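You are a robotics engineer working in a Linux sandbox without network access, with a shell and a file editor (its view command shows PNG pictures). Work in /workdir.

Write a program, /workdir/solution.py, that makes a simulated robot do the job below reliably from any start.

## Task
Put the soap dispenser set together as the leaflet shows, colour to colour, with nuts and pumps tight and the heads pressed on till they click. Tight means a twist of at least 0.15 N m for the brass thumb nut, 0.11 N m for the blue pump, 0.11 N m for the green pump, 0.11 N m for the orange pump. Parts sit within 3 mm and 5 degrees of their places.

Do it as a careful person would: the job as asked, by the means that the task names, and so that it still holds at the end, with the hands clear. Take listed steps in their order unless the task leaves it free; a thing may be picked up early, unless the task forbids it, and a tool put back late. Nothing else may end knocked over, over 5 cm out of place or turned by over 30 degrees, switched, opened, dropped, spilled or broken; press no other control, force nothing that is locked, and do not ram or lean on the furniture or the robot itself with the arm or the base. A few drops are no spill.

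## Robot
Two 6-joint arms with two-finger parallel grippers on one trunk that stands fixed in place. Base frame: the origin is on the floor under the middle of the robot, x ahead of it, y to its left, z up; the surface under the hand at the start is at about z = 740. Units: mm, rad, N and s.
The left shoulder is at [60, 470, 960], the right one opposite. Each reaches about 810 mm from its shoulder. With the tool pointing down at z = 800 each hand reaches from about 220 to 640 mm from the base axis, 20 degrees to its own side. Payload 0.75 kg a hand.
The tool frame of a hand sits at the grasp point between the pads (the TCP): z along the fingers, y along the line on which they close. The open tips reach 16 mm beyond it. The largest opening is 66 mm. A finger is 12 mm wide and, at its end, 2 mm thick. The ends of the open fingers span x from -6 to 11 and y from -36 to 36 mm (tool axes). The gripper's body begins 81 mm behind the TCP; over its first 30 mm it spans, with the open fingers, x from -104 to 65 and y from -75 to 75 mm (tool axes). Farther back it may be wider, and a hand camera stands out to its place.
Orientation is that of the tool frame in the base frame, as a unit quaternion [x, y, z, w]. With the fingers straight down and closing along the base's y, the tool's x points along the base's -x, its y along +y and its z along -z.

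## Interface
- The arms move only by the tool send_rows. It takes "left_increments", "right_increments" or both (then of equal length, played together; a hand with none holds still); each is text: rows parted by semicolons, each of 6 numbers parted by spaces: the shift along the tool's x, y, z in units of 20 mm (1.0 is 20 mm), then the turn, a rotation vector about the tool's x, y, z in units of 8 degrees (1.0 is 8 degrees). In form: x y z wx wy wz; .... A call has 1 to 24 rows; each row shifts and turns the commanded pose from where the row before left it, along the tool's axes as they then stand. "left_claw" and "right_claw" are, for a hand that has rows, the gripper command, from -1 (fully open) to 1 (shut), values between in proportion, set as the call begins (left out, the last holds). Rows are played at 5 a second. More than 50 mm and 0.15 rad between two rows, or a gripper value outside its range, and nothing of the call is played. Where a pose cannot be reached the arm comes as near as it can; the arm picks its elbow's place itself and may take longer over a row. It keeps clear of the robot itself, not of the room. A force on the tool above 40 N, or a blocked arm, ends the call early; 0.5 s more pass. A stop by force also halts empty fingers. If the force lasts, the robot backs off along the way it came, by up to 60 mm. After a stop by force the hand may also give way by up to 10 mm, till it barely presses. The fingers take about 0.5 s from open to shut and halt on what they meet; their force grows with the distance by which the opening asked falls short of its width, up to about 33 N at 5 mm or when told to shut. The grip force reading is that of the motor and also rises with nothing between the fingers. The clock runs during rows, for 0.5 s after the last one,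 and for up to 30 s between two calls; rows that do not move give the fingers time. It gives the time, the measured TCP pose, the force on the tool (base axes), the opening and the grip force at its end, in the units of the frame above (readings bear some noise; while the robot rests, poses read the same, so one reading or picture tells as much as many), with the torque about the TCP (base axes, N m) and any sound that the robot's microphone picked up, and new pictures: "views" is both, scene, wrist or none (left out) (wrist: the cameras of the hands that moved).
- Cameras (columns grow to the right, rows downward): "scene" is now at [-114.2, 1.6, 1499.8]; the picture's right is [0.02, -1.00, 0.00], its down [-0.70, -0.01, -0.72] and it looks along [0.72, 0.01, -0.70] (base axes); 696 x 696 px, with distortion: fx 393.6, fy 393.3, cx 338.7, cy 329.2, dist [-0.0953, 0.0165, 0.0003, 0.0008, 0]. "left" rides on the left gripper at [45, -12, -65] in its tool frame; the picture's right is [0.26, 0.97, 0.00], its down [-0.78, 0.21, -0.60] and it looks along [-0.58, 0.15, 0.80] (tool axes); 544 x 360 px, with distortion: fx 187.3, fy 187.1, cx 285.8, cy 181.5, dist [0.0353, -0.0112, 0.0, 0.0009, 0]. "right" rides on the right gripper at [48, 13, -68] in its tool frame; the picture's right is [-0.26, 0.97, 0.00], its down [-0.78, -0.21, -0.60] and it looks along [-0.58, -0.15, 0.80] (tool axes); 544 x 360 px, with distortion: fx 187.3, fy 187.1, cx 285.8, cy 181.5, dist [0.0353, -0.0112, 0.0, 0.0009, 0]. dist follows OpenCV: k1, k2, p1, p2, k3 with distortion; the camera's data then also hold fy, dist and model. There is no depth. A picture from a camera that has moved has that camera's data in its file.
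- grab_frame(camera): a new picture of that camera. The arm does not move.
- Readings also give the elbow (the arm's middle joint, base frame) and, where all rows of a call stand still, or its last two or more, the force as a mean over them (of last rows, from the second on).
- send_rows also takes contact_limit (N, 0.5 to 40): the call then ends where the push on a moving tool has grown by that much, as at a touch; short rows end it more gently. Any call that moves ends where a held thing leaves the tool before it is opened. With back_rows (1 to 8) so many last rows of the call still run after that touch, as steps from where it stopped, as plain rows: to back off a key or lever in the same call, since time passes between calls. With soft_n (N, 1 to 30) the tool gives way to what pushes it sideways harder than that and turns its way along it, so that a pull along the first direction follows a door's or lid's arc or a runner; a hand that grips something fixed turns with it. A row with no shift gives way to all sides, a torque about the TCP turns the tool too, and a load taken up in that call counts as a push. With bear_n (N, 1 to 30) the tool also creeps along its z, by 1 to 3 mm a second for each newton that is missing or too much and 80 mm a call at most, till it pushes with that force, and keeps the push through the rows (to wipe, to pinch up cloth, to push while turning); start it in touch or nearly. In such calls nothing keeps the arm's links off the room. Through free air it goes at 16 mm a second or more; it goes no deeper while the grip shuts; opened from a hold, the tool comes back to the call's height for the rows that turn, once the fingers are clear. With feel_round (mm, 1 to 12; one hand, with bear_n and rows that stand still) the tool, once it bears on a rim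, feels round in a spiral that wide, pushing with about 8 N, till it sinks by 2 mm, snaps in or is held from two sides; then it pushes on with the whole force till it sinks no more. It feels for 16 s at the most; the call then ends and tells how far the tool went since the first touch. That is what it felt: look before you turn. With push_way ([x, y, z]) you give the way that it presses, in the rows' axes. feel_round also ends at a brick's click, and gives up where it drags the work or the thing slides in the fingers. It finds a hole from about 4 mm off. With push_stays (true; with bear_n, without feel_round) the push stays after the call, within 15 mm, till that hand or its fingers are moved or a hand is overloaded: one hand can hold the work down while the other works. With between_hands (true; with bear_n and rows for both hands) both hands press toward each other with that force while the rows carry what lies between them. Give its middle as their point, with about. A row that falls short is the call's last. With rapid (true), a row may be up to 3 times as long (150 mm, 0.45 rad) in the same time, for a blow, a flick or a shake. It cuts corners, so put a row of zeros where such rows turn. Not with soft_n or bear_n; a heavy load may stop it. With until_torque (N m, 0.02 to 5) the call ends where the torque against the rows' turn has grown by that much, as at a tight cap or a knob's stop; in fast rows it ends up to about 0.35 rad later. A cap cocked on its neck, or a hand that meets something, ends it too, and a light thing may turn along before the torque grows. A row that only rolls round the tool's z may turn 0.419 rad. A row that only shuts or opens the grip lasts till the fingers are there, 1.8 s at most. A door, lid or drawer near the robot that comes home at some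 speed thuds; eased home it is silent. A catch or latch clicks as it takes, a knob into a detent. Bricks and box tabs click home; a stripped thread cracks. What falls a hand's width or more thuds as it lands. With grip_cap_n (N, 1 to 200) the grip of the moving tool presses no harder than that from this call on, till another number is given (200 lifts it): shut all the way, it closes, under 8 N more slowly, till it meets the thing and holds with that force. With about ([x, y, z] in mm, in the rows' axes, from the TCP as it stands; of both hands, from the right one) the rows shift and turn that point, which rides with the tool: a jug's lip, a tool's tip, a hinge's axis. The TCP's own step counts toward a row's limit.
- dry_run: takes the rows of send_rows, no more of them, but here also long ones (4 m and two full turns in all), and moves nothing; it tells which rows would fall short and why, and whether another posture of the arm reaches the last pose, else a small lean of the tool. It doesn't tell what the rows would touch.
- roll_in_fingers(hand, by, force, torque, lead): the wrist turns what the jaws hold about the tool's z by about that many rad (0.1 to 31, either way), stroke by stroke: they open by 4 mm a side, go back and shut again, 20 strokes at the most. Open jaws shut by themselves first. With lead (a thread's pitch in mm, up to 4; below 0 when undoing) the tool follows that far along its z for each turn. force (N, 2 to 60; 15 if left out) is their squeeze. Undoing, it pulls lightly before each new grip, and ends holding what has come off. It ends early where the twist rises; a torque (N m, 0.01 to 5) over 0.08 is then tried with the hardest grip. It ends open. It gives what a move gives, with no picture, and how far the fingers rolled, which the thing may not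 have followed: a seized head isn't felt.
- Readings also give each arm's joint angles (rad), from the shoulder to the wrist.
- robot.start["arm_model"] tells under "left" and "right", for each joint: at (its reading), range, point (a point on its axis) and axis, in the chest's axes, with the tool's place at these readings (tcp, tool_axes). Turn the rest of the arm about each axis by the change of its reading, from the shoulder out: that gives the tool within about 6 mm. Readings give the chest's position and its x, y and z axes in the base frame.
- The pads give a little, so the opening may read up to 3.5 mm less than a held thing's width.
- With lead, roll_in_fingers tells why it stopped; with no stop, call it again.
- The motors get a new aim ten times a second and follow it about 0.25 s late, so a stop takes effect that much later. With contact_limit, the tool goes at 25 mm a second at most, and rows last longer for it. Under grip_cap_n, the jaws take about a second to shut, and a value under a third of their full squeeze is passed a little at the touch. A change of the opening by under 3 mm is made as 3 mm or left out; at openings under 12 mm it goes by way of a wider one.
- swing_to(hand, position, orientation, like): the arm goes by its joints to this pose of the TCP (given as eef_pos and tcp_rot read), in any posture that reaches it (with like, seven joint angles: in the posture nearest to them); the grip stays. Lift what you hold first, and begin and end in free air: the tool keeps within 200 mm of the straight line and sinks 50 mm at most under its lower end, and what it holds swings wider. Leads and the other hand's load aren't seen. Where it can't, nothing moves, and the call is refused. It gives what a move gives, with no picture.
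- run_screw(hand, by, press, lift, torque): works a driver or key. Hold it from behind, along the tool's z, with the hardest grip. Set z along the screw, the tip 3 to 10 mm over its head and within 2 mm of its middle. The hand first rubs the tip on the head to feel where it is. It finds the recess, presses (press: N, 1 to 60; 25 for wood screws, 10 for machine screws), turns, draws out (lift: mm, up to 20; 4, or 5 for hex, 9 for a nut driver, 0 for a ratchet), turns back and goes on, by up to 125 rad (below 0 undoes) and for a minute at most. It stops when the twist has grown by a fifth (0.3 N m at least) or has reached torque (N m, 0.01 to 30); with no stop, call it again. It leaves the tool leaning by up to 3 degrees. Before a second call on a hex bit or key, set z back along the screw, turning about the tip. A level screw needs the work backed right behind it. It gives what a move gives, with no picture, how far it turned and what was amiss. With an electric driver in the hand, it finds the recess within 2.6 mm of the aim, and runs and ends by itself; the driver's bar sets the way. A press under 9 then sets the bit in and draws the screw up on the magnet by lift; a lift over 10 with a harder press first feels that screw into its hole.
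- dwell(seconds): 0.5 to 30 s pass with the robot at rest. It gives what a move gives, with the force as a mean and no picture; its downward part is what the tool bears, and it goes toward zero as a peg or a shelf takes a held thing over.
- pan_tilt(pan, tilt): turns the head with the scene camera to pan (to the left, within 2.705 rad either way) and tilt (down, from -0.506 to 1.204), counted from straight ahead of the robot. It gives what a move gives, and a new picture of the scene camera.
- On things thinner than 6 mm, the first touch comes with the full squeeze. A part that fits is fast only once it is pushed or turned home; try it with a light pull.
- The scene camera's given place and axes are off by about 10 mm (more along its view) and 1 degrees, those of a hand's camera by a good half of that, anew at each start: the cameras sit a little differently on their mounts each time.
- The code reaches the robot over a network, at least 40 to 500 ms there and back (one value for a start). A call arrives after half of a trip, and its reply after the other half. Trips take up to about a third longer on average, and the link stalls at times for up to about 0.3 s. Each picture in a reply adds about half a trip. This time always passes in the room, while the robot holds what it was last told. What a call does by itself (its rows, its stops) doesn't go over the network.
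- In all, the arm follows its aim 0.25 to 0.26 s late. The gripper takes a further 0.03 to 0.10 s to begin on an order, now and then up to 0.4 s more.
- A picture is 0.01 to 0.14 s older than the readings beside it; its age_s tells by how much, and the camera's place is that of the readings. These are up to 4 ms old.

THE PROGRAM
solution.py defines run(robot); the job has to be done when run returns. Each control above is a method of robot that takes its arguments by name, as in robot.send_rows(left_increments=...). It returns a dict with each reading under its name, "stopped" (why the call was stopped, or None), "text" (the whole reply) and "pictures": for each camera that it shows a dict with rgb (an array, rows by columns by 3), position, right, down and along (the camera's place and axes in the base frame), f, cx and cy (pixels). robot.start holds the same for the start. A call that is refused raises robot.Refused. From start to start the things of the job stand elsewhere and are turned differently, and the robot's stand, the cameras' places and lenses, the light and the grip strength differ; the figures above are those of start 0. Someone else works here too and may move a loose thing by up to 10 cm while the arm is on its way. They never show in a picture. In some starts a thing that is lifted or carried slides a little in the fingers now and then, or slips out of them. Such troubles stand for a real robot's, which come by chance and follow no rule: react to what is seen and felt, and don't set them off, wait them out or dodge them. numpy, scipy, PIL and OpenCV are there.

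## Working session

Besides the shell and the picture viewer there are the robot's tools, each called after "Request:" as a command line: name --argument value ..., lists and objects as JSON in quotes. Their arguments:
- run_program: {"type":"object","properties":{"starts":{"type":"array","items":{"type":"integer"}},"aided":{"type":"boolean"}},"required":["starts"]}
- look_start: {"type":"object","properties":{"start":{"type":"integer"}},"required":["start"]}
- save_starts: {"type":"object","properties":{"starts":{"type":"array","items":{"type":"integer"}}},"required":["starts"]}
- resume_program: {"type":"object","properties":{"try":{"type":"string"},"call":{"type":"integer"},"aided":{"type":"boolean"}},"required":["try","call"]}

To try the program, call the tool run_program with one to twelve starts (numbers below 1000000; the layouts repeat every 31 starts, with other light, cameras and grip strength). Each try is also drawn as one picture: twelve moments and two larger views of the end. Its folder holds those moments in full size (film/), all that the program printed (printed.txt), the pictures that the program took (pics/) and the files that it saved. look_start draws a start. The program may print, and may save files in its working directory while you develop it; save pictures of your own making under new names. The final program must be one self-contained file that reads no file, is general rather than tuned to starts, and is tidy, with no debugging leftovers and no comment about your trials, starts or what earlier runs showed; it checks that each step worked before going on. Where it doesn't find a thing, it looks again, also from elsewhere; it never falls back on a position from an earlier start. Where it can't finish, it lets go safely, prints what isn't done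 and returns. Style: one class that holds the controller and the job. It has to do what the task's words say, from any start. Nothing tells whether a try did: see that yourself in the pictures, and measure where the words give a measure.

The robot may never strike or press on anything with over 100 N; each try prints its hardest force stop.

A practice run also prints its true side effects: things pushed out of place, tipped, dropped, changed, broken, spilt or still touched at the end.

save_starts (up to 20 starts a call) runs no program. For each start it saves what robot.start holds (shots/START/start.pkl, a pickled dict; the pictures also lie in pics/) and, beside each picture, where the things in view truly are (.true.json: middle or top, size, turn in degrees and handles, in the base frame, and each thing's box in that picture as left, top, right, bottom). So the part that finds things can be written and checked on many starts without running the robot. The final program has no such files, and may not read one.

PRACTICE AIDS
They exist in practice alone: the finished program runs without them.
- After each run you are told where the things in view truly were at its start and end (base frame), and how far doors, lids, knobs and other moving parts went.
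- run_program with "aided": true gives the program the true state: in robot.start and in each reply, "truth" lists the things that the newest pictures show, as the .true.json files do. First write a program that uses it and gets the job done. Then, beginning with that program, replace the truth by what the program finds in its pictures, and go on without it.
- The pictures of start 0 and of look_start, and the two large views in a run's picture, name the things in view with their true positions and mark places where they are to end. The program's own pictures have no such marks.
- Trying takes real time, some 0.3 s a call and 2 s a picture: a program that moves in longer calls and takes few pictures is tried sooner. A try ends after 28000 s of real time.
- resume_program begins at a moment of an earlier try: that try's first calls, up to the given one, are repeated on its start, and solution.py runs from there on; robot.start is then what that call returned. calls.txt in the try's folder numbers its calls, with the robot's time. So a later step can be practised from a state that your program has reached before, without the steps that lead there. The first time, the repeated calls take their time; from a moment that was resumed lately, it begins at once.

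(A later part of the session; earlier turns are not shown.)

```bash
cd /workdir && cat src/c_vision.py src/c_wsearch.py
```

```text
# ----------------------------------------------------------------- pictures

CHROMA = {"blue": (-0.75, -0.25, 1.0), "green": (-0.7, 1.0, -0.3), "orange": (1.0, -0.6, -0.4),
          "brass": (0.4, 0.6, -1.0), "wood": (1.0, 0.0, -1.0), "white": (0.33, 0.33, 0.33),
          "metal": (0.33, 0.33, 0.33), "dark": (-0.33, -0.33, -0.33)}
HUES = {"blue": (200, 240, 0.45), "green": (105, 165, 0.33), "orange": (8, 29, 0.62),
        "brass": (36, 56, 0.55), "wood": (22, 42, 0.25)}
WORKSPACE = ((480, 30), (290, 660))


def new_view(picture, T, near=True):
    """A picture with its lens and pose; colours are scaled so that the table is grey 128."""
    rgb = picture["rgb"].astype(np.float32)
    pixels = rgb[::3, ::3].reshape(-1, 3)
    light = pixels.mean(1)
    pixels = pixels[light > 0.7 * np.percentile(light, 85)]
    return Record(rgb=rgb * (128 / np.median(pixels, 0)), T=T, lens=np.array(picture["dist"], float),
                  K=np.array([[picture["f"], 0, picture["cx"]], [0, picture["fy"], picture["cy"]], [0, 0, 1]]),
                  hidden=np.zeros(rgb.shape[:2], np.uint8), layers={}, near=near)


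def camera_pose(view, offset, mount):
    return forward(view.hand, view.joints + offset) @ mount


def layer(view, colour):
    """A picture that is high inside things of a colour."""
    if colour not in view.layers:
        view.layers[colour] = view.rgb @ np.array(CHROMA[colour], np.float32)
    return view.layers[colour]


def colour_mask(view, colour):
    if ("mask", colour) not in view.layers:
        if "hsv" not in view.layers:
            view.layers["hsv"] = cv2.cvtColor(cv2.GaussianBlur(view.rgb, (0, 0), 0.6), cv2.COLOR_RGB2HSV)
        hue, saturation, value = cv2.split(view.layers["hsv"])
        low, high, vivid = HUES[colour]
        view.layers["mask", colour] = ((hue > low) & (hue < high) & (saturation > vivid)
                                       & (saturation * value > 20)).astype(np.uint8)
    return view.layers["mask", colour]


def project(view, points, T=None):
    """Pixels of points that are given in the frame T (the base frame if left out)."""
    seen = apply(inverse(view.T) if T is None else inverse(view.T) @ T, points)
    return to_pixels(view, seen)


def to_pixels(view, seen):
    depth = np.maximum(seen[..., 2], 1e-2)
    x, y = seen[..., 0] / depth, seen[..., 1] / depth
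    k1, k2, p1, p2 = view.lens[:4]
    r = np.minimum(x * x + y * y, 3.6)
    gain = 1 + k1 * r + k2 * r * r + p1 * 2 * np.clip(y, -2, 2) + p2 * 2 * np.clip(x, -2, 2)
    return np.stack([view.K[0, 0] * (x * gain + p2 * r) + view.K[0, 2],
                     view.K[1, 1] * (y * gain + p1 * r) + view.K[1, 2]], -1).clip(-9000, 9000)


def on_level(view, pixel, height):
    """Where the ray through a pixel meets a level plane; None if it looks above it."""
    x, y = cv2.undistortPoints(np.array([[pixel]], float), view.K, view.lens)[0, 0]
    ray = view.T[:3, :3] @ [x, y, 1]
    scale = (height - view.T[2, 3]) / ray[2]
    return view.T[:3, 3] + scale * ray if scale > 0 else None


def sample(image, pixels, order=1):
    return map_coordinates(image, [pixels[..., 1], pixels[..., 0]], order=order, mode="nearest")


def in_sight(view, pixels, border=3):
    height, width = view.hidden.shape
    return ((pixels > border).all(-1) & (pixels < [width - 1 - border, height - 1 - border]).all(-1)
            & (sample(view.hidden, pixels, 0) == 0))


def paint(image, view, pieces, T, value=1, origin=(0, 0)):
    """Fills the outlines of pieces into an image whose corner lies at a pixel of the view."""
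    relative = inverse(view.T) @ T
    for piece in pieces:
        points = piece.corners
        if piece.radius > 25:
            points = np.vstack([points, along_edges(piece.start, piece.end, 4.0)[0]])
        seen = apply(relative, points)
        seen = seen[seen[:, 2] > 3]
        if len(seen) > 2:
            outline = cv2.convexHull(((to_pixels(view, seen) - origin) * 16).astype(np.int32))
            cv2.fillConvexPoly(image, outline, value, shift=4)
    return image


def unobstructed(view, points, blockers, margin=1.0):
    """Which points of the base frame the camera sees past these things."""
    free = np.ones(len(points), bool)
    for thing in blockers:
        back = inverse(thing.T)
        eye, local = apply(back, view.T[:3, 3]), apply(back, points)
        for piece in thing.shape.pieces:
            free &= ~pierces(piece, eye, local, 0.995, margin)
    return free


def outline(view, shape, T, blockers=(), spacing=2.5):
    """The visible outline of a shape: points in its frame, their outward normals in the picture, colours."""
    eye = apply(inverse(T), view.T[:3, 3])
    found = []
    for piece in shape.pieces:
        rim = (piece.near[:, :3] @ eye + piece.near[:, 3] > 0) != (piece.far[:, :3] @ eye + piece.far[:, 3] > 0)
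        if piece.colour is None or not rim.any():
            continue
        step = spacing * max(np.linalg.norm(piece.centre - eye), 60) / view.K[0, 0]
        points, edge = along_edges(piece.start[rim], piece.end[rim], step)
        across = unit(np.cross((piece.end - piece.start)[rim][edge], points - eye))
        across *= np.sign((across * (points - piece.centre)).sum(1))[:, None]
        keep = distance_to(shape.blank, points) > 0 if shape.blank else np.ones(len(points), bool)
        for other in shape.pieces:
            if other is not piece:
                alike = other.colour == piece.colour
                keep &= ~pierces(other, eye, points, *((9.0, -0.05) if alike else (0.998, 0.3)))
        found.append((points[keep], (piece.end - piece.start)[rim][edge][keep], across[keep],
                      np.full(keep.sum(), piece.colour, object)))
    for x, y, z, radius in shape.holes:
        if unit(eye - (x, y, z))[2] * (1 if z else -1) < 0.2:
            continue
        across = ring(1, 1, 0, sides=int(8 + 1.5 * radius))
        found.append(((x, y, z) + radius * across, np.cross(UP, across), across, np.full(len(across), "metal", object)))
    points, tangents, across, colours = (np.concatenate(part) for part in zip(*found))
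    pixels = project(view, points, T)
    normals = unit((project(view, points + 0.2 * unit(tangents), T) - pixels) @ [[0, 1], [-1, 0]])
    normals *= np.sign((normals * (project(view, points + 0.2 * across, T) - pixels)).sum(1))[:, None]
    keep = in_sight(view, pixels) & (apply(inverse(view.T) @ T, points)[:, 2] > 10)
    keep[keep] = unobstructed(view, apply(T, points[keep]), blockers)
    return points[keep], pixels[keep], normals[keep], colours[keep]


def match_edges(view, shape, T, reach, blockers=()):
    """Pairs the outline with the nearest fitting edges of the picture, up to reach pixels away."""
    points, pixels, normals, colours = outline(view, shape, T, blockers)
    steps = np.arange(-reach - 1.5, reach + 1.6, 0.5)
    lines = pixels[:, None] + steps[:, None] * normals[:, None]
    sideways = (normals @ [[0, 1], [-1, 0]])[:, None]
    fall = np.zeros((len(points), len(steps) - 4))
    for colour in set(colours):
        mine = colours == colour
        profile = sum(sample(layer(view, colour), lines[mine] + k * sideways[mine]) for k in (-0.8, 0, 0.8)) / 3
        drop = profile[:, :-4] - profile[:, 4:]
        if colour == "dark":
            drop *= profile[:, :-4] > -75
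        fall[mine] = np.abs(drop) if colour == "metal" else drop
    steps = steps[2:-2]
    peak = (fall[:, 1:-1] >= fall[:, :-2]) & (fall[:, 1:-1] > fall[:, 2:])
    best = 1 + np.argmax(peak * fall[:, 1:-1] * (1 - 0.6 * (steps[1:-1] / (reach + 0.5)) ** 2), 1)
    row = np.arange(len(best))
    before, top, after = fall[row, best - 1], fall[row, best], fall[row, best + 1]
    offset = steps[best] + 0.25 * np.clip((before - after) / (before - 2 * top + after - 1e-9), -1, 1)
    edges = pixels + offset[:, None] * normals
    weight = np.clip((top - 5) / 15, 0, 1) * peak[row, best - 1] * in_sight(view, edges)
    return Record(view=view, points=points, normals=normals, edges=edges, weight=weight,
                  offset=offset, colours=colours)


def edge_gaps(match, relative):
    """Weighted pixel gaps between matched edges and the outline at a pose in the camera's frame."""
    pixels = to_pixels(match.view, apply(relative, match.points))
    return match.weight * ((pixels - match.edges) * match.normals).sum(1)


def robust_fit(gaps, guess, mean, spread, tolerance, rounds=3):
    """Gauss-Newton on pixel gaps with a prior; outliers count less. Gives values and their spread."""
    x = np.array(guess, float)
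    for _ in range(rounds):
        r = gaps(x)
        J = np.stack([(gaps(x + 1e-3 * step) - r) / 1e-3 for step in np.diag(spread)], 1)
        w = 1.5 / (1 + (r / tolerance) ** 2) ** 2 / max(tolerance, 0.8) ** 2
        normal = J.T @ (J * w[:, None]) + np.eye(len(x))
        x -= spread * np.linalg.solve(normal, J.T @ (w * r) + (x - mean) / spread)
    return x, spread * np.sqrt(np.diag(np.linalg.inv(normal)))


def fit_shape(views, shape, place, spread, reaches=(6, 4, 3, 2), blockers=()):
    """Fits the pose place(x) of a shape to pictures; x is near zero, within about its spread."""
    spread = np.array(spread, float)
    x = zero = np.zeros(len(spread))
    for reach in reaches:
        matches = [match_edges(view, shape, place(x), reach, blockers) for view in views]
        backs = [inverse(view.T) for view in views]

        def gaps(values):
            T = place(values)
            return np.concatenate([edge_gaps(m, back @ T) for m, back in zip(matches, backs)])

        x, doubt = robust_fit(gaps, x, zero, spread, 0.35 * reach + 0.3)
    hits = np.concatenate([m.weight * (np.abs(m.offset) < 1.2) for m in matches])
    return Record(T=place(x), x=x, doubt=doubt, support=hits.sum(), share=hits.sum() / (len(hits) + 10))


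def match_fingers(views, mount):
    """The open fingers' edges in a blend of views, in which all that lies behind them is blurred away."""
    blend = Record(**vars(views[0]))
    blend.rgb = np.sort([view.rgb for view in views], 0)[2 * len(views) // 3]
    blend.hidden, blend.layers, blend.T = np.zeros_like(blend.hidden), {}, mount
    paint(blend.hidden, blend, [box((-17, 18), (side * 34, side * 58), (-32, -15), None) for side in (1, -1)], np.eye(4))
    fit = fit_shape([blend], finger_ends(OPEN), lambda x: pose(None, x), (5, 5, 5), (24, 12, 6, 3, 2))
    return match_edges(blend, finger_ends(OPEN), fit.T, 2)


def level_grid(centre, reach, height, cell):
    """Points of a level plane around a centre, as rows along x and columns along y."""
    xs, ys = (middle + np.arange(-half, half + 1, cell) for middle, half in zip(centre, reach))
    return np.stack(np.broadcast_arrays(xs[:, None], ys, height), -1)


def from_above(view, image, grid):
    """An image of a view as it lies on a level grid, and how well the camera sees each point."""
    seen = apply(inverse(view.T), grid)
    pixels = to_pixels(view, seen).astype(np.float32)
    free = cv2.remap(1 - view.hidden, pixels, None, cv2.INTER_NEAREST) * (seen[..., 2] > 20)
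    sharpness = np.clip(2.5 - np.linalg.norm(seen, axis=-1) / view.K[0, 0] / 2.0, 0, 1) if view.near else 1.0
    return cv2.remap(image, pixels, None, cv2.INTER_LINEAR), cv2.erode(free, None) * np.float32(sharpness)


def peaks(score, count, apart):
    """Rows and columns of the highest places of a map."""
    score = score.copy()
    for _ in range(count):
        row, column = np.unravel_index(score.argmax(), score.shape)
        yield row, column
        score[max(row - apart, 0):row + apart + 1, max(column - apart, 0):column + apart + 1] = -np.inf


def plate_guesses(views, shape, height, centre, reach, count=4, cell=4.0):
    """Likely poses of a long flat thing, from the edges that the views show at the levels of its plates."""
    plates = [piece for piece in shape.pieces if piece.half[0] > 15 and piece.half[1] > 50]
    maps = []
    for plate in plates:
        grid = level_grid(centre, np.add(reach, 170), height + plate.centre[2] + plate.half[2], cell)
        total, seen = 0, 0.7
        for view in views:
            image, weight = from_above(view, cv2.GaussianBlur(layer(view, "white"), (0, 0), 0.8), grid)
            slope = (cv2.Sobel(image, -1, 0, 1) + 1j * cv2.Sobel(image, -1, 1, 0)) / 8
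            total, seen = total + weight * slope ** 2 / (np.abs(slope) ** 2 + 9), seen + weight
        maps.append(total / seen)
    headings = np.radians(np.arange(-90, 90, 2.5))
    u, v = np.mgrid[-168:169:cell, -168:169:cell]
    scores = np.zeros((len(headings),) + grid.shape[:2], np.float32)
    for score, angle in zip(scores, headings):
        x, y = np.abs(u * np.cos(angle) + v * np.sin(angle)), np.abs(v * np.cos(angle) - u * np.sin(angle))
        for plate, edges in zip(plates, maps):
            sides = np.exp(-((x - plate.half[0]) / cell) ** 2) * (y < plate.half[1])
            ends = np.exp(-((y - plate.half[1]) / cell) ** 2) * (x < plate.half[0])
            score += cv2.filter2D((edges * np.exp(-2j * angle)).real.astype(np.float32), -1,
                                  (sides - 2 * ends).astype(np.float32), borderType=cv2.BORDER_CONSTANT)
    best = np.where((np.abs(grid[..., :2] - centre) <= reach).all(-1), scores.max(0), -1e6)
    return [pose(rot_z(headings[scores[:, i, j].argmax()]), (*grid[i, j, :2], height))
            for i, j in peaks(best, count, 3)]


def best_views(views, point, count):
    """The nearest views that show a point."""
    showing = [view for view in views if apply(inverse(view.T), point)[2] > 10
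               and in_sight(view, project(view, point[None]), 8)[0]]
    return sorted(showing, key=lambda view: np.linalg.norm(view.T[:3, 3] - point))[:count]


def fit_level(views, shape, T, spread=(8, 8, 0.3, 0.06), **options):
    """Fits the place and heading of a thing that stands level."""
    return fit_shape(views, shape, lambda x: nudged(T, np.r_[x[:3], 0, 0, x[3]]), spread, **options)


def find_plate(views, shape, height, centre, reach, blockers=()):
    fits = []
    for T in plate_guesses(views, shape, height, centre, reach):
        chosen = best_views(views, apply(T, shape.pieces[0].centre), 6) or views[:1]
        fits.append(fit_level(chosen, shape, T, blockers=blockers))
    return max(fits, key=lambda fit: fit.share)


def find_leaflet(view, stand):
    """The leaflet leans behind the stand; where it isn't seen, that space is kept clear all the same."""
    guesses = [stand @ pose(None, (x, y, 0)) for x in range(150, 260, 20) for y in range(-80, 81, 20)]
    best = max((fit_level([view], LEAFLET, T, (15, 15, 0.3, 0.06), reaches=(5, 3, 2)) for T in guesses),
               key=lambda fit: fit.share)
    return best.T if best.share > 0.4 else stand @ pose(None, (170, 0, 0))


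def ground(things, point):
    """The height of the table, or of a low plate on it, under a point."""
    tops = [TABLE]
    for thing in things:
        local = apply(inverse(thing.T), point)
        tops += [thing.T[2, 3] + piece.centre[2] + piece.half[2] for piece in thing.shape.pieces
                 if piece.half[:2].min() > 15 and piece.centre[2] < 20 and thing.shape.kind not in RESTING
                 and (np.abs(local - piece.centre)[:2] < piece.half[:2]).all() and piece.half[2] < 20]
    return max(tops)


def unexplained(view, colour, things):
    """The pixels of a colour that no known thing accounts for, and the pixels that can't tell."""
    known, screened = np.zeros_like(view.hidden), np.zeros_like(view.hidden)
    for thing in things:
        if thing.shape.colour == colour or thing.shape is STAND:
            paint(known, view, thing.shape.coloured, thing.T)
        elif thing.shape.high[2] > 100 and thing.shape is not LEAFLET:
            paint(screened, view, [piece for piece in thing.shape.pieces if piece.centre[2] > 20], thing.T)
    known = cv2.dilate(known, np.ones((5, 5), np.uint8)) | view.hidden
    mask = colour_mask(view, colour) & (1 - known)
    return mask, known | (screened & (1 - mask))


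def colour_spots(views, masks, height, centre, reach, count):
    """Places on a level plane that show a colour in most of the views."""
    grid = level_grid(centre, reach, height, 3.0)
    total, seen = 0, 0.6
    for view, (mask, known) in zip(views, masks):
        image, weight = from_above(view, np.dstack([mask, 1 - known]).astype(np.float32), grid)
        total, seen = total + weight * image[..., 0], seen + weight * image[..., 1]
    score = cv2.GaussianBlur(total / seen, (0, 0), 2.0)
    return [grid[i, j] for i, j in peaks(score, count, 8) if score[i, j] > max(0.06, 0.2 * score.max())]


def overlap(view, mask, known, shape, T):
    """How well a pose's coloured outline covers the pixels near it, and the shift that would centre it on them."""
    middle = apply(T, shape.middle)
    scale = view.K[0, 0] / apply(inverse(view.T), middle)[2]
    pixel, half = project(view, middle), int(scale * (shape.coloured[0].radius + 22)) + 3
    corner = np.maximum(pixel.astype(int) - half, 0)
    window = np.s_[corner[1]:int(pixel[1]) + half, corner[0]:int(pixel[0]) + half]
    seen, free = mask[window], 1 - known[window]
    drawn = paint(np.zeros_like(seen), view, shape.coloured, T, origin=corner)
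    if not seen.any() or not (drawn & free).any():
        return 0.0, np.zeros(3)
    shift = np.mean(np.nonzero(seen), 1) - np.mean(np.nonzero(drawn & free), 1)
    shift = np.clip(shift, -7 * scale, 7 * scale)
    drawn = np.roll(drawn, shift.round().astype(int), (0, 1)) & free
    moved = on_level(view, pixel + shift[::-1], middle[2])
    return (drawn & seen).sum() / (drawn | seen).sum(), np.zeros(3) if moved is None else moved - middle


def tube_contrast(views, poses):
    """For each pose of a pump, how much brighter the views are along its tube than beside it."""
    line = np.array([(0, y, z) for y in (0, 6, -6) for z in range(-95, -20, 5)])
    points = np.array([apply(T, line) for T in poses])
    ridges = []
    for view in views:
        pixels = project(view, points)
        tube, left, right = np.split(sample(layer(view, "white"), pixels), 3, 1)
        ridges.append(np.clip((tube - np.maximum(left, right)) / 20, 0, 1) * in_sight(view, pixels[:, :tube.shape[1]]))
    return np.mean(ridges, (0, 2))


def fit_part(views, shape, T, spread=None, **options):
    """Fits the whole pose of a part, turning it about its middle; without a spread it rests on something."""
    spread = spread or ((4, 4, 3, 0.06, 0.06, 0.2) if shape.kind == "pump" else (4, 4, 0.8, 0.008, 0.008, 0.2))
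    middle = pose(None, shape.middle)
    return fit_shape(views, shape, lambda x: nudged(T @ middle, x) @ inverse(middle), spread, **options)


def part_guesses(views, masks, shape, rest, spot, floor):
    """The headings that best explain the colour at a spot, for a part that rests in a given way."""
    upright = abs(rest[2, 2]) > 0.99
    span = {"nut": 1, "bottle": 180}.get(shape.kind, 360) if upright else 360
    poses = [pose(rot_z(turn)) @ rest for turn in np.radians(np.arange(0, span, 4 if shape.kind == "pump" else 20))]
    poses = [shifted(T, np.r_[(spot - apply(T, shape.middle))[:2], floor]) for T in poses]
    bonus = tube_contrast(views, poses) if shape.kind == "pump" else np.zeros(len(poses))
    guesses = []
    for k in np.argsort(-bonus)[:18]:
        covers, shifts = zip(*(overlap(view, *mask, shape, poses[k]) for view, mask in zip(views, masks)))
        guesses.append((np.mean(covers) + bonus[k], shifted(poses[k], np.average(shifts, 0, np.add(covers, 0.01)))))
    guesses.sort(key=lambda guess: -guess[0])
    rivals = [guess for guess in guesses if np.linalg.norm(to_vector(inverse(guess[1]) @ guesses[0][1])[3:]) > 0.5]
    return [T for score, T in guesses[:1] + rivals[:1] if score > max(0.15, guesses[0][0] - 0.1)]


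def views_of_spot(views, masks, spot, things, count=5):
    """The nearest views that show colour at a spot, with their masks; those with a clear sight come first."""
    around = spot + ring(4, 4, 0, sides=6)
    ranks = {}
    for k, view in enumerate(views):
        pixels = project(view, around)
        if (spot - view.T[:3, 3]) @ view.T[:3, 2] > 10 and (in_sight(view, pixels) * sample(masks[k][0], pixels, 0)).any():
            wide = spot + ring(18, 18, 0, sides=6)
            clear = (in_sight(view, project(view, wide)) & unobstructed(view, wide, things)).mean()
            ranks[k] = np.linalg.norm(view.T[:3, 3] - spot) * (2 - clear)
    chosen = [k for k in sorted(ranks, key=ranks.get)[:count] if ranks[k] < 2.5 * min(ranks.values())]
    return [views[k] for k in chosen], [masks[k] for k in chosen]


def find_part(views, shape, things, centre, reach):
    """The best fit of a part that is none of the known things, scored from 0 to 1; None if no colour shows."""
    masks = [unexplained(view, shape.colour, things) for view in views]
    heights = (TABLE + 70, TABLE + 25) if shape.kind == "bottle" else (TABLE + 15,)
    fits = []
    for spot in [spot for height in heights for spot in colour_spots(views, masks, height, centre, reach, 4)]:
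        near, near_masks = views_of_spot(views, masks, spot, things)
        for way, rest in enumerate(RESTING[shape.kind] if near else ()):
            for T in part_guesses(near, near_masks, shape, rest, spot, ground(things, spot)):
                fit = fit_part(near, shape, T, reaches=(5, 3, 2), blockers=things)
                if shape.kind == "bottle" and fit.share > 0.25:
                    fit = max(fit, fit_part(near, shape, fit.T, reaches=(14, 10, 7, 5, 3, 2), blockers=things),
                              key=lambda fit: fit.share)
                fit.cover = np.mean([overlap(view, *mask, shape, fit.T)[0] for view, mask in zip(near, near_masks)])
                fit.score = fit.share * np.sqrt(fit.cover) * (0.85 if way else 1.0)
                fits.append(fit)
    find_part.fits = sorted(fits, key=lambda fit: -fit.score)
    return max(fits, key=lambda fit: fit.score, default=None)
```

```bash
cd /workdir && cat src/d_plan.py src/e_motion.py
```

```text
# ----------------------------------------------------------------- planning

ROBOT_FRONT, ROBOT_DECK = 165.0, 850.0
PARKED = np.array([-0.2, -0.25, 1.6, 0.0, 1.4, 0.0])
STANDOFF, SLACK = 45.0, 12.0
DETOUR, ONWARD_UNKNOWN = 3.0, 25.0
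LIFT = {"bottle": 45.0, "bar": 45.0, "nut": 30.0, "pump": 115.0, "head": 30.0}
SWEEP = np.array([1.1, 1.0, 0.8, 0.6, 0.7, 0.3])


def clearance(balls, poses, things, floor=TABLE, ample=30.0):
    """For each pose, how far balls that ride on it stay from the table, the robot's deck and the things."""
    points = balls[:, :3] @ poses[:, :3, :3].transpose(0, 2, 1) + poses[:, None, :3, 3]
    radii = balls[:, 3]
    deck = np.maximum(points[..., 0] - ROBOT_FRONT, points[..., 2] - ROBOT_DECK) + 10
    free = np.minimum((np.minimum(points[..., 2] - floor, deck) - radii).min(1), ample)
    low, high = points.min(1) - radii.max() - ample, points.max(1) + radii.max() + ample
    for thing in things:
        corners = apply(thing.T, thing.shape.corners)
        near = np.flatnonzero((low < corners.max(0)).all(1) & (high > corners.min(0)).all(1) & (free > -4))
        local = apply(inverse(thing.T), points[near])
        outside = np.maximum(thing.shape.low - local, local - thing.shape.high).max(2)
        row, ball = np.nonzero(outside - radii < free[near, None])
        if len(row):
            gaps = np.min([distance_to(piece, local[row, ball]) for piece in thing.shape.pieces], 0)
            np.minimum.at(free, near[row], gaps - radii[ball])
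    return free


def grasp(spot, azimuth, tilt, roll, depth=0.0, side=0.0):
    """The tool's pose in a part's frame, from angles in degrees; the pads meet at the spot."""
    axes = rot_z(np.radians(azimuth)) @ rot_x(np.radians(side)) @ tool_axes(0, *np.radians([tilt, roll]))
    return pose(axes, np.array(spot, float) - axes @ (PAD - [0, 0, depth]))


def carried(shape, grip):
    """The balls of a held part in the tool frame."""
    balls = part_balls(shape)
    return np.c_[apply(grip, balls[:, :3]), balls[:, 3]]


def awkwardness(q):
    """A cost of postures near full stretch, a straight wrist or a joint's end; infinite where out of reach."""
    margin = np.minimum(q - JOINT_LOW, JOINT_HIGH - q)[..., 3:].min(-1)
    cost = (8 * np.maximum(1.0 - q[..., 2], 0) + 8 * np.maximum(0.35 - np.abs(q[..., 4]), 0)
            + 15 * np.maximum(0.2 - margin, 0) + 0.1 * np.abs(q[..., 3]) + 0.05 * np.abs(q[..., 5]))
    return np.nan_to_num(cost, nan=np.inf)


def rate(hand, poses, balls, things, floor=TABLE, least=1.5, near=None):
    """The best posture for each tool pose, and a cost that is infinite where it is out of reach or not free."""
    options = postures(hand, poses)
    costs = awkwardness(options)
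    if near is not None:
        costs += 0.3 * np.nan_to_num(np.abs(options - near)[..., 3:].sum(-1))
    row, flip = np.arange(len(poses)), costs.argmin(1)
    cost = costs[row, flip]
    able = np.flatnonzero(np.isfinite(cost))
    for some in np.split(able, np.arange(500, len(able), 500)) if len(able) and things is not None else ():
        room = clearance(balls, poses[some], things, floor)
        cost[some] += np.where(room < least, np.inf, 15 / np.maximum(room + 1, 1))
    return options[row, flip], cost


def raised(hand, q, rise):
    """A posture like q with the tool higher up, and nearer to the shoulder if it has to be."""
    T = forward(hand, q)
    inward = unit((SHOULDER[hand] - T[:3, 3]) * [1, 1, 0])
    for share in (0, 0.3, 0.7):
        path = joint_path(hand, straight(T, shifted(T, rise * (UP + share * inward)), 25), q)
        if path and path[-1][2] > min(q[2], 0.6):
            return path[-1]
    return np.maximum(q - [0, rise / 450, 0, 0, 0, 0], JOINT_LOW)


def route(hand, start, goal, balls, things, floor=TABLE):
    """Postures to swing through from one to another, no higher than need be; None if there is no free way."""
    def room(stops):
        steps = [np.linspace(a, b, int(np.abs((b - a) * SWEEP).max() / 0.04) + 2) for a, b in zip(stops, stops[1:])]
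        return clearance(balls, np.array([forward(hand, q) for q in np.vstack(steps)]), things, floor).min()

    needs = [min(room([q, q]) - 2, 20) for q in (start, goal)]
    if room([start, goal]) >= min(needs) and (min(needs) >= 16 or np.abs(goal - start).max() < 0.3):
        return [goal]
    ends = [[], []]
    for rise in (30, 60, 100, 150, 210, 280):
        for side, q in enumerate((start, goal)):
            high = raised(hand, q, rise)
            if room([q, high]) >= needs[side]:
                ends[side].append(high)
        for way in ([*ends[0][-1:], goal], [*ends[1][-1:], goal], [*ends[0][-1:], *ends[1][-1:], goal]):
            high = ([start] * (len(way) < 3) + way)[:2 + (len(way) < 3)]
            if len(way) > 1 and room([start] + way) >= min(needs) and room(high) >= 16:
                return way
    return None


def way_out(hand, q, balls, things, ways):
    """Of ways, each a list of shifts from the tool's pose at q, the one with most room; None if none is free."""
    T = forward(hand, q)
    least = min(clearance(balls, T[None], things)[0] - 1.0, 1.0)
    best, most = None, -np.inf
    for rank, shifts in enumerate(ways):
        stops = [T] + [shifted(T, shift) for shift in shifts]
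        poses = [step for a, b in zip(stops, stops[1:]) for step in straight(a, b, 7)]
        path = joint_path(hand, poses, q)
        room = clearance(balls, np.array(poses), things)
        if path and room.min() >= least and room[-1] > 6:
            worth = np.minimum(room, 6).mean() + np.minimum(room, 1).min() + 0.3 * min(room[-1], 18) - 0.1 * rank
            if worth > most:
                best, most = Record(stops=stops[1:], q=path[-1]), worth
    return best


def ways_back(T):
    """Ways for an empty hand to come to a grasp or to leave it."""
    back = -STANDOFF * T[:3, 2]
    return [[back, back + 25 * UP], [back], [back, 2 * back], [back, back + 60 * UP], [back, 3 * back],
            [back, back + 110 * UP], [back / 2, back / 2 + 60 * UP]]


def ways_up(T):
    """Ways to take a part from where it lies."""
    level = [np.array([np.cos(a), np.sin(a), 0]) for a in np.arange(0, 6.2, np.pi / 4)]
    return ([[50 * UP], [130 * UP], [15 * UP, 15 * UP - 70 * T[:3, 2]], [4 * UP, 4 * UP - 110 * T[:3, 2]]]
            + [[6 * UP, 6 * UP + far * way, 50 * UP + far * way] for far in (25, 70) for way in level])


def aimed_at(target, distance, azimuths, tilts, rolls):
    """Tool poses that point at a target, from angles in degrees."""
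    axes = [tool_axes(*np.radians([a, t, r])) for a in azimuths for t in tilts for r in rolls]
    return np.array([pose(R, target - distance * R[:, 2]) for R in axes])


def grasp_rows(kind):
    """The grasps of a kind of part: tool pose, width, cost, and whether the part can be fitted so held."""
    def around(z, width, tilts, cost=0.0, azimuths=(0,), fits=90):
        return [(grasp((0, 0, z), azimuth, tilt, roll), width, cost + abs(wrap(azimuth, 180)) / 20 * (kind == "head"),
                 tilt <= fits) for azimuth in azimuths for tilt in tilts for roll in (0, 180)]

    if kind == "bottle":
        return around(109, 22, range(0, 121, 10), azimuths=range(0, 180, 10))
    if kind == "bar":
        return [(grasp((0, y, 3), 90, tilt, roll), 42, abs(y) / 5 + tilt / 40, True)
                for y in (0, -15, 15) for tilt in range(0, 46, 3) for roll in (0, 180)]
    if kind == "nut":
        return around(12, 24, range(0, 181, 10))
    if kind == "pump":
        return (around(9, 30, range(30, 151, 6)) + around(-10, 12, range(40, 141, 10), 1.5, fits=0)
                + around(-55, 4, range(40, 141, 10), 5, fits=0))
    return (around(17, 26, range(0, 181, 10), azimuths=(-20, -10, 0, 10, 20, 160, 170, 180, 190, 200))
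            + around(5, 16, range(110, 181, 10), -3, azimuths=(60, 75, 90, 105, 120, 240, 255, 270, 285, 300))
            + [(grasp((23, 0, 18.2), azimuth, 0, roll, side=90), 6.5, 2.0, True)
               for azimuth in range(-30, 211, 15) for roll in (0, 180)])


@lru_cache(maxsize=None)
def grasp_table(kind):
    """The grasps in which only the pads touch the part, each in all turns that leave the part the same."""
    shape = {"bottle": BOTTLES["blue"], "bar": BAR, "nut": NUT, "pump": PUMPS["blue"], "head": HEADS["blue"]}[kind]
    aloft = Record(shape=shape, T=pose(None, (2000, 0, 2000)))
    rows = [row for row in grasp_rows(kind)
            if clearance(hand_balls(row[1]), (aloft.T @ row[0])[None], [aloft])[0] > -1.0
            and clearance(hand_balls(row[1] + SLACK), np.array([aloft.T @ row[0] @ pose(None, -back * UP)
                                                                for back in (0, 10, 25)]), [aloft]).min() > 1.5]
    poses, widths, costs, fits = map(np.array, zip(*rows))
    spins = np.array([pose(rot_z(np.radians(a))) for a in range(0, 360, {"nut": 10, "pump": 10, "head": 360}.get(kind, 180))])
    sight = np.degrees(np.arccos(np.clip(-poses[:, 2, :3] @ unit(PAD - [48, 0, -68]), -1, 1)))
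    fitting = np.where(fits, 0.05 * np.maximum(30 - sight, 0) + 0.1 * np.maximum(sight - 75, 0), np.inf)
    return Record(poses=spins[None] @ poses[:, None], spins=spins, widths=widths, costs=np.maximum(costs, 0), fitting=fitting)


def pose_costs(hand, tools, balls, things, lift, near=None):
    """Postures and costs of tool poses from which the tool can also be drawn back and lifted."""
    q, cost = rate(hand, tools, balls, things, near=near)
    for away in (tools @ pose(None, -0.7 * STANDOFF * UP), pose(None, lift * UP) @ tools):
        able = np.isfinite(cost)
        if able.any():
            cost[able] = 0.75 * cost[able] + 0.25 * rate(hand, away[able], balls, things)[1]
    return q, cost


def hold_costs(hand, shape, T, things, lift=12.0, extra=0.0):
    """For each grasp of a part at a pose: its cost and the arm's posture. With things None only reach counts."""
    table = grasp_table(shape.kind)
    tools = T @ table.poses
    cost, q = np.full(tools.shape[:2], np.inf), np.zeros(tools.shape[:2] + (6,))
    corners = np.array([(x, y, z, 1) for x, side, z in ((-110, 18, -98), (62, 20, -74), (0, 70, -80)) for y in (side, -side)])
    able = ((tools[..., 2, :] @ corners.T).min(-1) > TABLE + 8) & np.isfinite(table.costs + extra)[:, None]
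    for width in np.unique(table.widths[able.any(1)]):
        some = able & (table.widths == width)[:, None]
        q[some], cost[some] = (rate(hand, tools[some], None, None) if things is None
                               else pose_costs(hand, tools[some], hand_balls(width + SLACK), things, lift))
    row, spin = np.arange(len(cost)), cost.argmin(1)
    return cost[row, spin] + extra, q[row, spin]


def fitting_costs(shape, goals, things):
    """For each hand and grasp, the cost of fitting a part at the best of its goals, given as (cost, pose)."""
    table = grasp_table(shape.kind)
    return {hand: table.costs + np.min([cost + hold_costs(hand, shape, T, things, LIFT[shape.kind], table.fitting)[0]
                                        for cost, T in goals], 0) for hand in HANDS}


def free_places(shape, T, things):
    """Poses in which a part that is at T could be laid down among the things, each with a cost."""
    middles = np.array([apply(thing.T, thing.shape.middle)[:2] for thing in things if thing.shape is not LEAFLET])
    hull = ConvexHull(middles).equations
    spots = level_grid(*WORKSPACE, TABLE, 35).reshape(-1, 3)
    spots = spots[(spots[:, :2] @ hull[:, :2].T + hull[:, 2]).max(1) < 0]
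    rests = RESTING[shape.kind][:1]
    if shape.kind in ("nut", "head") and lean(T) > 45:
        rests = rests + RESTING[shape.kind][-2 if shape.kind == "head" else -1:]
    places = []
    for rest in rests:
        span = 180 if shape.kind == "bottle" else 1 if shape is NUT and rest is rests[0] else 360
        poses = np.array([pose(rot_z(turn), spot) @ rest for spot in spots for turn in np.radians(np.arange(0, span, 45))])
        room = clearance(part_balls(shape), poses, things, floor=0, ample=60)
        best = np.argsort(-room + 0.06 * np.abs(poses[:, 1, 3]))[:400]
        places += [((60 - room[k]) / 30, poses[k]) for k in best if room[k] > 14]
    return places


def stopovers(shape, T, picks, fittings, things, later):
    """Places to lay a part down on its way, each with the cost of fitting it from there among the later things."""
    table = grasp_table(shape.kind)

    def onward(place, among):
        return min(ONWARD_UNKNOWN, *(hold_costs(hand, shape, place, among, extra=fittings[hand])[0].min() for hand in HANDS))

    rough = []
    for cost, place in free_places(shape, T, things + [thing for thing in later if not any(thing is t for t in things)]):
        there = min(hold_costs(hand, shape, place, None, extra=picks[hand] + table.costs)[0].min() for hand in HANDS)
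        if np.isfinite(there):
            rough.append((cost + there + onward(place, None), cost, place))
    rough.sort(key=lambda entry: entry[0])
    return [(cost + onward(place, later), place) for _, cost, place in rough[:12] + rough[12:120:6]]


def plan_moves(shape, T, goals, things, later=None):
    """Ways to take a part toward its goals, best first. With later things given, it is only to be set aside."""
    table = grasp_table(shape.kind)
    picks, stances = {}, {}
    for hand in HANDS:
        picks[hand], stances[hand] = hold_costs(hand, shape, T, things)
    fittings = fitting_costs(shape, goals, later or things)
    routes = [] if later else [({hand: picks[hand] + fittings[hand] for hand in HANDS}, None)]
    if shape is not BAR and (later or min(costs.min() for costs in routes[0][0].values()) > DETOUR + 3):
        stops = stopovers(shape, T, picks, fittings, things, later or things)
        routes += [({hand: DETOUR + np.min([cost + hold_costs(hand, shape, place, things, 40, picks[hand] + table.costs)[0]
                                            for cost, place in stops], 0) for hand in HANDS}, stops)] if stops else []
    moves = [Record(cost=costs[hand][k], hand=hand, width=table.widths[k], q=stances[hand][k], stops=stops)
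             for costs, stops in routes for hand in HANDS for k in np.flatnonzero(np.isfinite(costs[hand]))]
    return sorted(moves, key=lambda move: move.cost)


def first_free(moves, shape, T, things):
    """The first of the moves whose grasp can be got at and left again with the part."""
    for move in moves[:150]:
        tool = forward(move.hand, move.q)
        move.grasp = inverse(T) @ tool
        move.entry = way_out(move.hand, move.q, hand_balls(move.width + SLACK), things + [Record(shape=shape, T=T)], ways_back(tool))
        laden = np.vstack([hand_balls(move.width), carried(shape, inverse(move.grasp))])
        if move.entry and way_out(move.hand, move.q, laden, things, ways_up(tool)):
            return move
    return None


# --------------------------------------------------------------- the program

STIFFNESS = np.array([72.0, 230, 260, 80, 90, 10.4])
SAG = np.array([0, 3.0, 2.15, 8, 8, 0]) / 1000
FRICTION = np.array([2.3, 3.8, 3.3, 3, 3.3, 2.6]) / 1000
FRICTION_UNDER_LOAD = 0.0015
ROW_UNITS = np.r_[[20.0] * 3, [np.radians(8)] * 3]
Setback = RuntimeError


class Assembler:
    """Holds the controller, what is known of the table, and the job."""

    def __init__(self, robot):
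        self.robot = robot
        self.reading = robot.start
        self.arms = {}
        for hand in HANDS:
            q = self.read_joints(hand)
            self.arms[hand] = Record(offset=np.zeros(6), mount=MOUNTS[hand], aim=q - SAG * gravity_torque(hand, q),
                                     goal=q, drag=np.zeros(6), push=np.zeros(6),
                                     held=None, grip=None, sight=None)
        self.things = {}
        self.floor = TABLE + 125

    # ---- moving the arms

    def read_joints(self, hand):
        """The motors' angles, refined by the finer reading of the tool's place."""
        q = np.delete(np.array(self.reading[hand + "_joint angles"], float), 2)
        place = forward(hand, q)[:3, 3]
        J = jacobian(hand, q, place)[:3]
        return q + J.T @ np.linalg.solve(J @ J.T + 2e4 * np.eye(3), self.reading[hand + "_eef_pos"] - place)

    def joints(self, hand):
        return self.read_joints(hand) + self.arms[hand].offset

    def tool(self, hand):
        return forward(hand, self.joints(hand))

    def target(self, hand):
        return forward(hand, self.arms[hand].goal)

    def gap(self, hand):
        return float(self.reading[hand + "_finger_gap"])

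    def note(self, reply):
        if "time" in reply:
            self.reading = reply
        return reply

    def command_for(self, hand, q):
        """The motors' aim that brings the soft joints to q, against weight, friction and the wanted push."""
        arm = self.arms[hand]
        torque = jacobian(hand, q, apply(forward(hand, q), PAD)).T @ (arm.push * [0.001, 0.001, 0.001, 1, 1, 1])
        load = gravity_torque(hand, q)
        friction = FRICTION + FRICTION_UNDER_LOAD * np.abs(load - torque)
        return q - arm.offset - SAG * load + arm.drag * friction + torque / STIFFNESS

    def send(self, hand, aims, **options):
        """Plays a list of the motors' aims; a call that is cut short is a setback."""
        arm = self.arms[hand]
        poses = [forward(hand, aim) for aim in [arm.aim] + aims]
        rows = []
        for before, after in zip(poses, poses[1:]):
            step = to_vector(inverse(before) @ after)
            parts = int(max(np.linalg.norm(step[:3]) / 48, np.linalg.norm(step[3:]) / 0.145)) + 1
            marks = [between(before, after, k / parts) for k in range(parts + 1)]
            rows += [to_vector(inverse(a) @ b) / ROW_UNITS for a, b in zip(marks, marks[1:])]
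        arm.aim = aims[-1]
        for first in range(0, len(rows), 24):
            text = "; ".join(" ".join(f"{value:.5f}" for value in row) for row in rows[first:first + 24])
            reply = self.note(self.robot.send_rows(**{hand + "_increments": text}, **options))
            if reply["stopped"] or "out of reach" in reply["text"]:
                arm.aim, arm.goal = self.read_joints(hand), self.joints(hand)
                arm.drag, arm.push = np.zeros(6), np.zeros(6)
                raise Setback(f"the {hand} arm stopped: {reply['stopped'] or 'out of reach'}")
        return reply

    def play(self, hand, path, push=None, **options):
        """Moves through joint angles; a push (N and N m, base axes) is given for each of them or for the last."""
        arm = self.arms[hand]
        pushes = arm.push if push is None else np.array(push, float)
        if pushes.ndim == 1:
            pushes = np.linspace(arm.push, pushes, len(path) + 1)[1:]
        aims = []
        for q, arm.push in zip(path, pushes):
            arm.drag = np.clip(arm.drag + (q - arm.goal) / 0.0012, -1, 1)
            arm.goal = q
            aims.append(self.command_for(hand, q))
        return self.send(hand, aims, **options)

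    def follow(self, hand, poses, **options):
        path = joint_path(hand, poses, self.arms[hand].goal)
        if path is None:
            raise Setback(f"the {hand} arm can't follow its way")
        return self.play(hand, path, **options)

    def slide(self, hand, T, step=20.0, **options):
        """Moves the tool along a straight line."""
        return self.follow(hand, straight(self.target(hand), T, step), **options)

    def settle(self, hand, tolerance=1.0, tries=5):
        """Corrects what the soft joints fell short, by their readings."""
        arm = self.arms[hand]
        extra = np.zeros(6)
        for _ in range(tries):
            miss = apply(self.target(hand), PAD) - apply(self.tool(hand), PAD)
            if np.linalg.norm(miss * [1, 1, 0.6]) < tolerance:
                break
            short = arm.goal - self.joints(hand)
            extra = (extra + 0.5 * np.clip(short, -0.008, 0.008)) * (arm.drag * np.sign(short) > 0.9)
            arm.drag = np.clip(short / 0.002, -1, 1)
            self.send(hand, [self.command_for(hand, arm.goal) + extra])

    def swing(self, hand, q):
        """Goes by the joints; this also sets the commanded pose anew."""
        arm = self.arms[hand]
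        arm.drag = np.clip((q - self.joints(hand)) / 0.002, -1, 1)
        aim = self.command_for(hand, q)
        T = forward(hand, aim)
        try:
            reply = self.note(self.robot.swing_to(hand=hand, position=T[:3, 3].tolist(), like=np.insert(aim, 2, 0).tolist(),
                                                  orientation=Rotation.from_matrix(T[:3, :3]).as_quat().tolist()))
        except self.robot.Refused as refusal:
            raise Setback(f"the {hand} arm can't swing: {refusal}") from None
        arm.aim, arm.goal = aim, q
        if reply["stopped"]:
            arm.aim, arm.goal = self.read_joints(hand), self.joints(hand)
            raise Setback(f"the {hand} arm stopped: {reply['stopped']}")

    def set_gap(self, hand, gap, rows=2, **options):
        claw = float(np.clip(1 - 2 * gap / OPEN, -1, 1))
        return self.send(hand, [self.arms[hand].aim] * rows, **{hand + "_claw": claw}, **options)

    def look(self, hand):
        """A new view of a hand's camera, with the fingers blanked out."""
        arm = self.arms[hand]
        view = new_view(self.send(hand, [arm.aim], views="wrist")["pictures"][hand], arm.mount)
        paint(view.hidden, view, finger_ends(self.gap(hand)).pieces + finger_roots(self.gap(hand)), np.eye(4))
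        view.hidden = cv2.dilate(view.hidden, np.ones((7, 7), np.uint8))
        view.hand, view.joints = hand, self.read_joints(hand)
        view.T = camera_pose(view, arm.offset, arm.mount)
        if self.gap(hand) > OPEN - 3:
            arm.sight = Record(K=view.K, lens=view.lens, hidden=view.hidden)
        return view


    def obstacles(self, *left_out):
        """What stands on the table, but for what a hand holds and the names that are left out."""
        held = [arm.held for arm in self.arms.values()]
        return [thing for name, thing in self.things.items() if name not in held and name not in left_out]

    def balls(self, hand):
        """The hand with what it holds."""
        arm = self.arms[hand]
        balls = hand_balls(round(self.gap(hand)))
        return np.vstack([balls, carried(self.things[arm.held].shape, arm.grip)]) if arm.held else balls

    def travel(self, hand, q):
        """Swings to joint angles by a way that is free."""
        way = route(hand, self.arms[hand].goal, q, self.balls(hand), self.obstacles(), self.floor)
        if way is None:
            raise Setback(f"the {hand} arm has no free way")
        for stop in way:
            start = self.arms[hand].goal
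            for piece in np.linspace(start, stop, int(np.abs((stop - start) * SWEEP).max()) + 2)[1:]:
                self.swing(hand, piece)

    def park(self, hand):
        if np.abs(self.arms[hand].goal - PARKED).max() > 0.05:
            self.travel(hand, PARKED)
```

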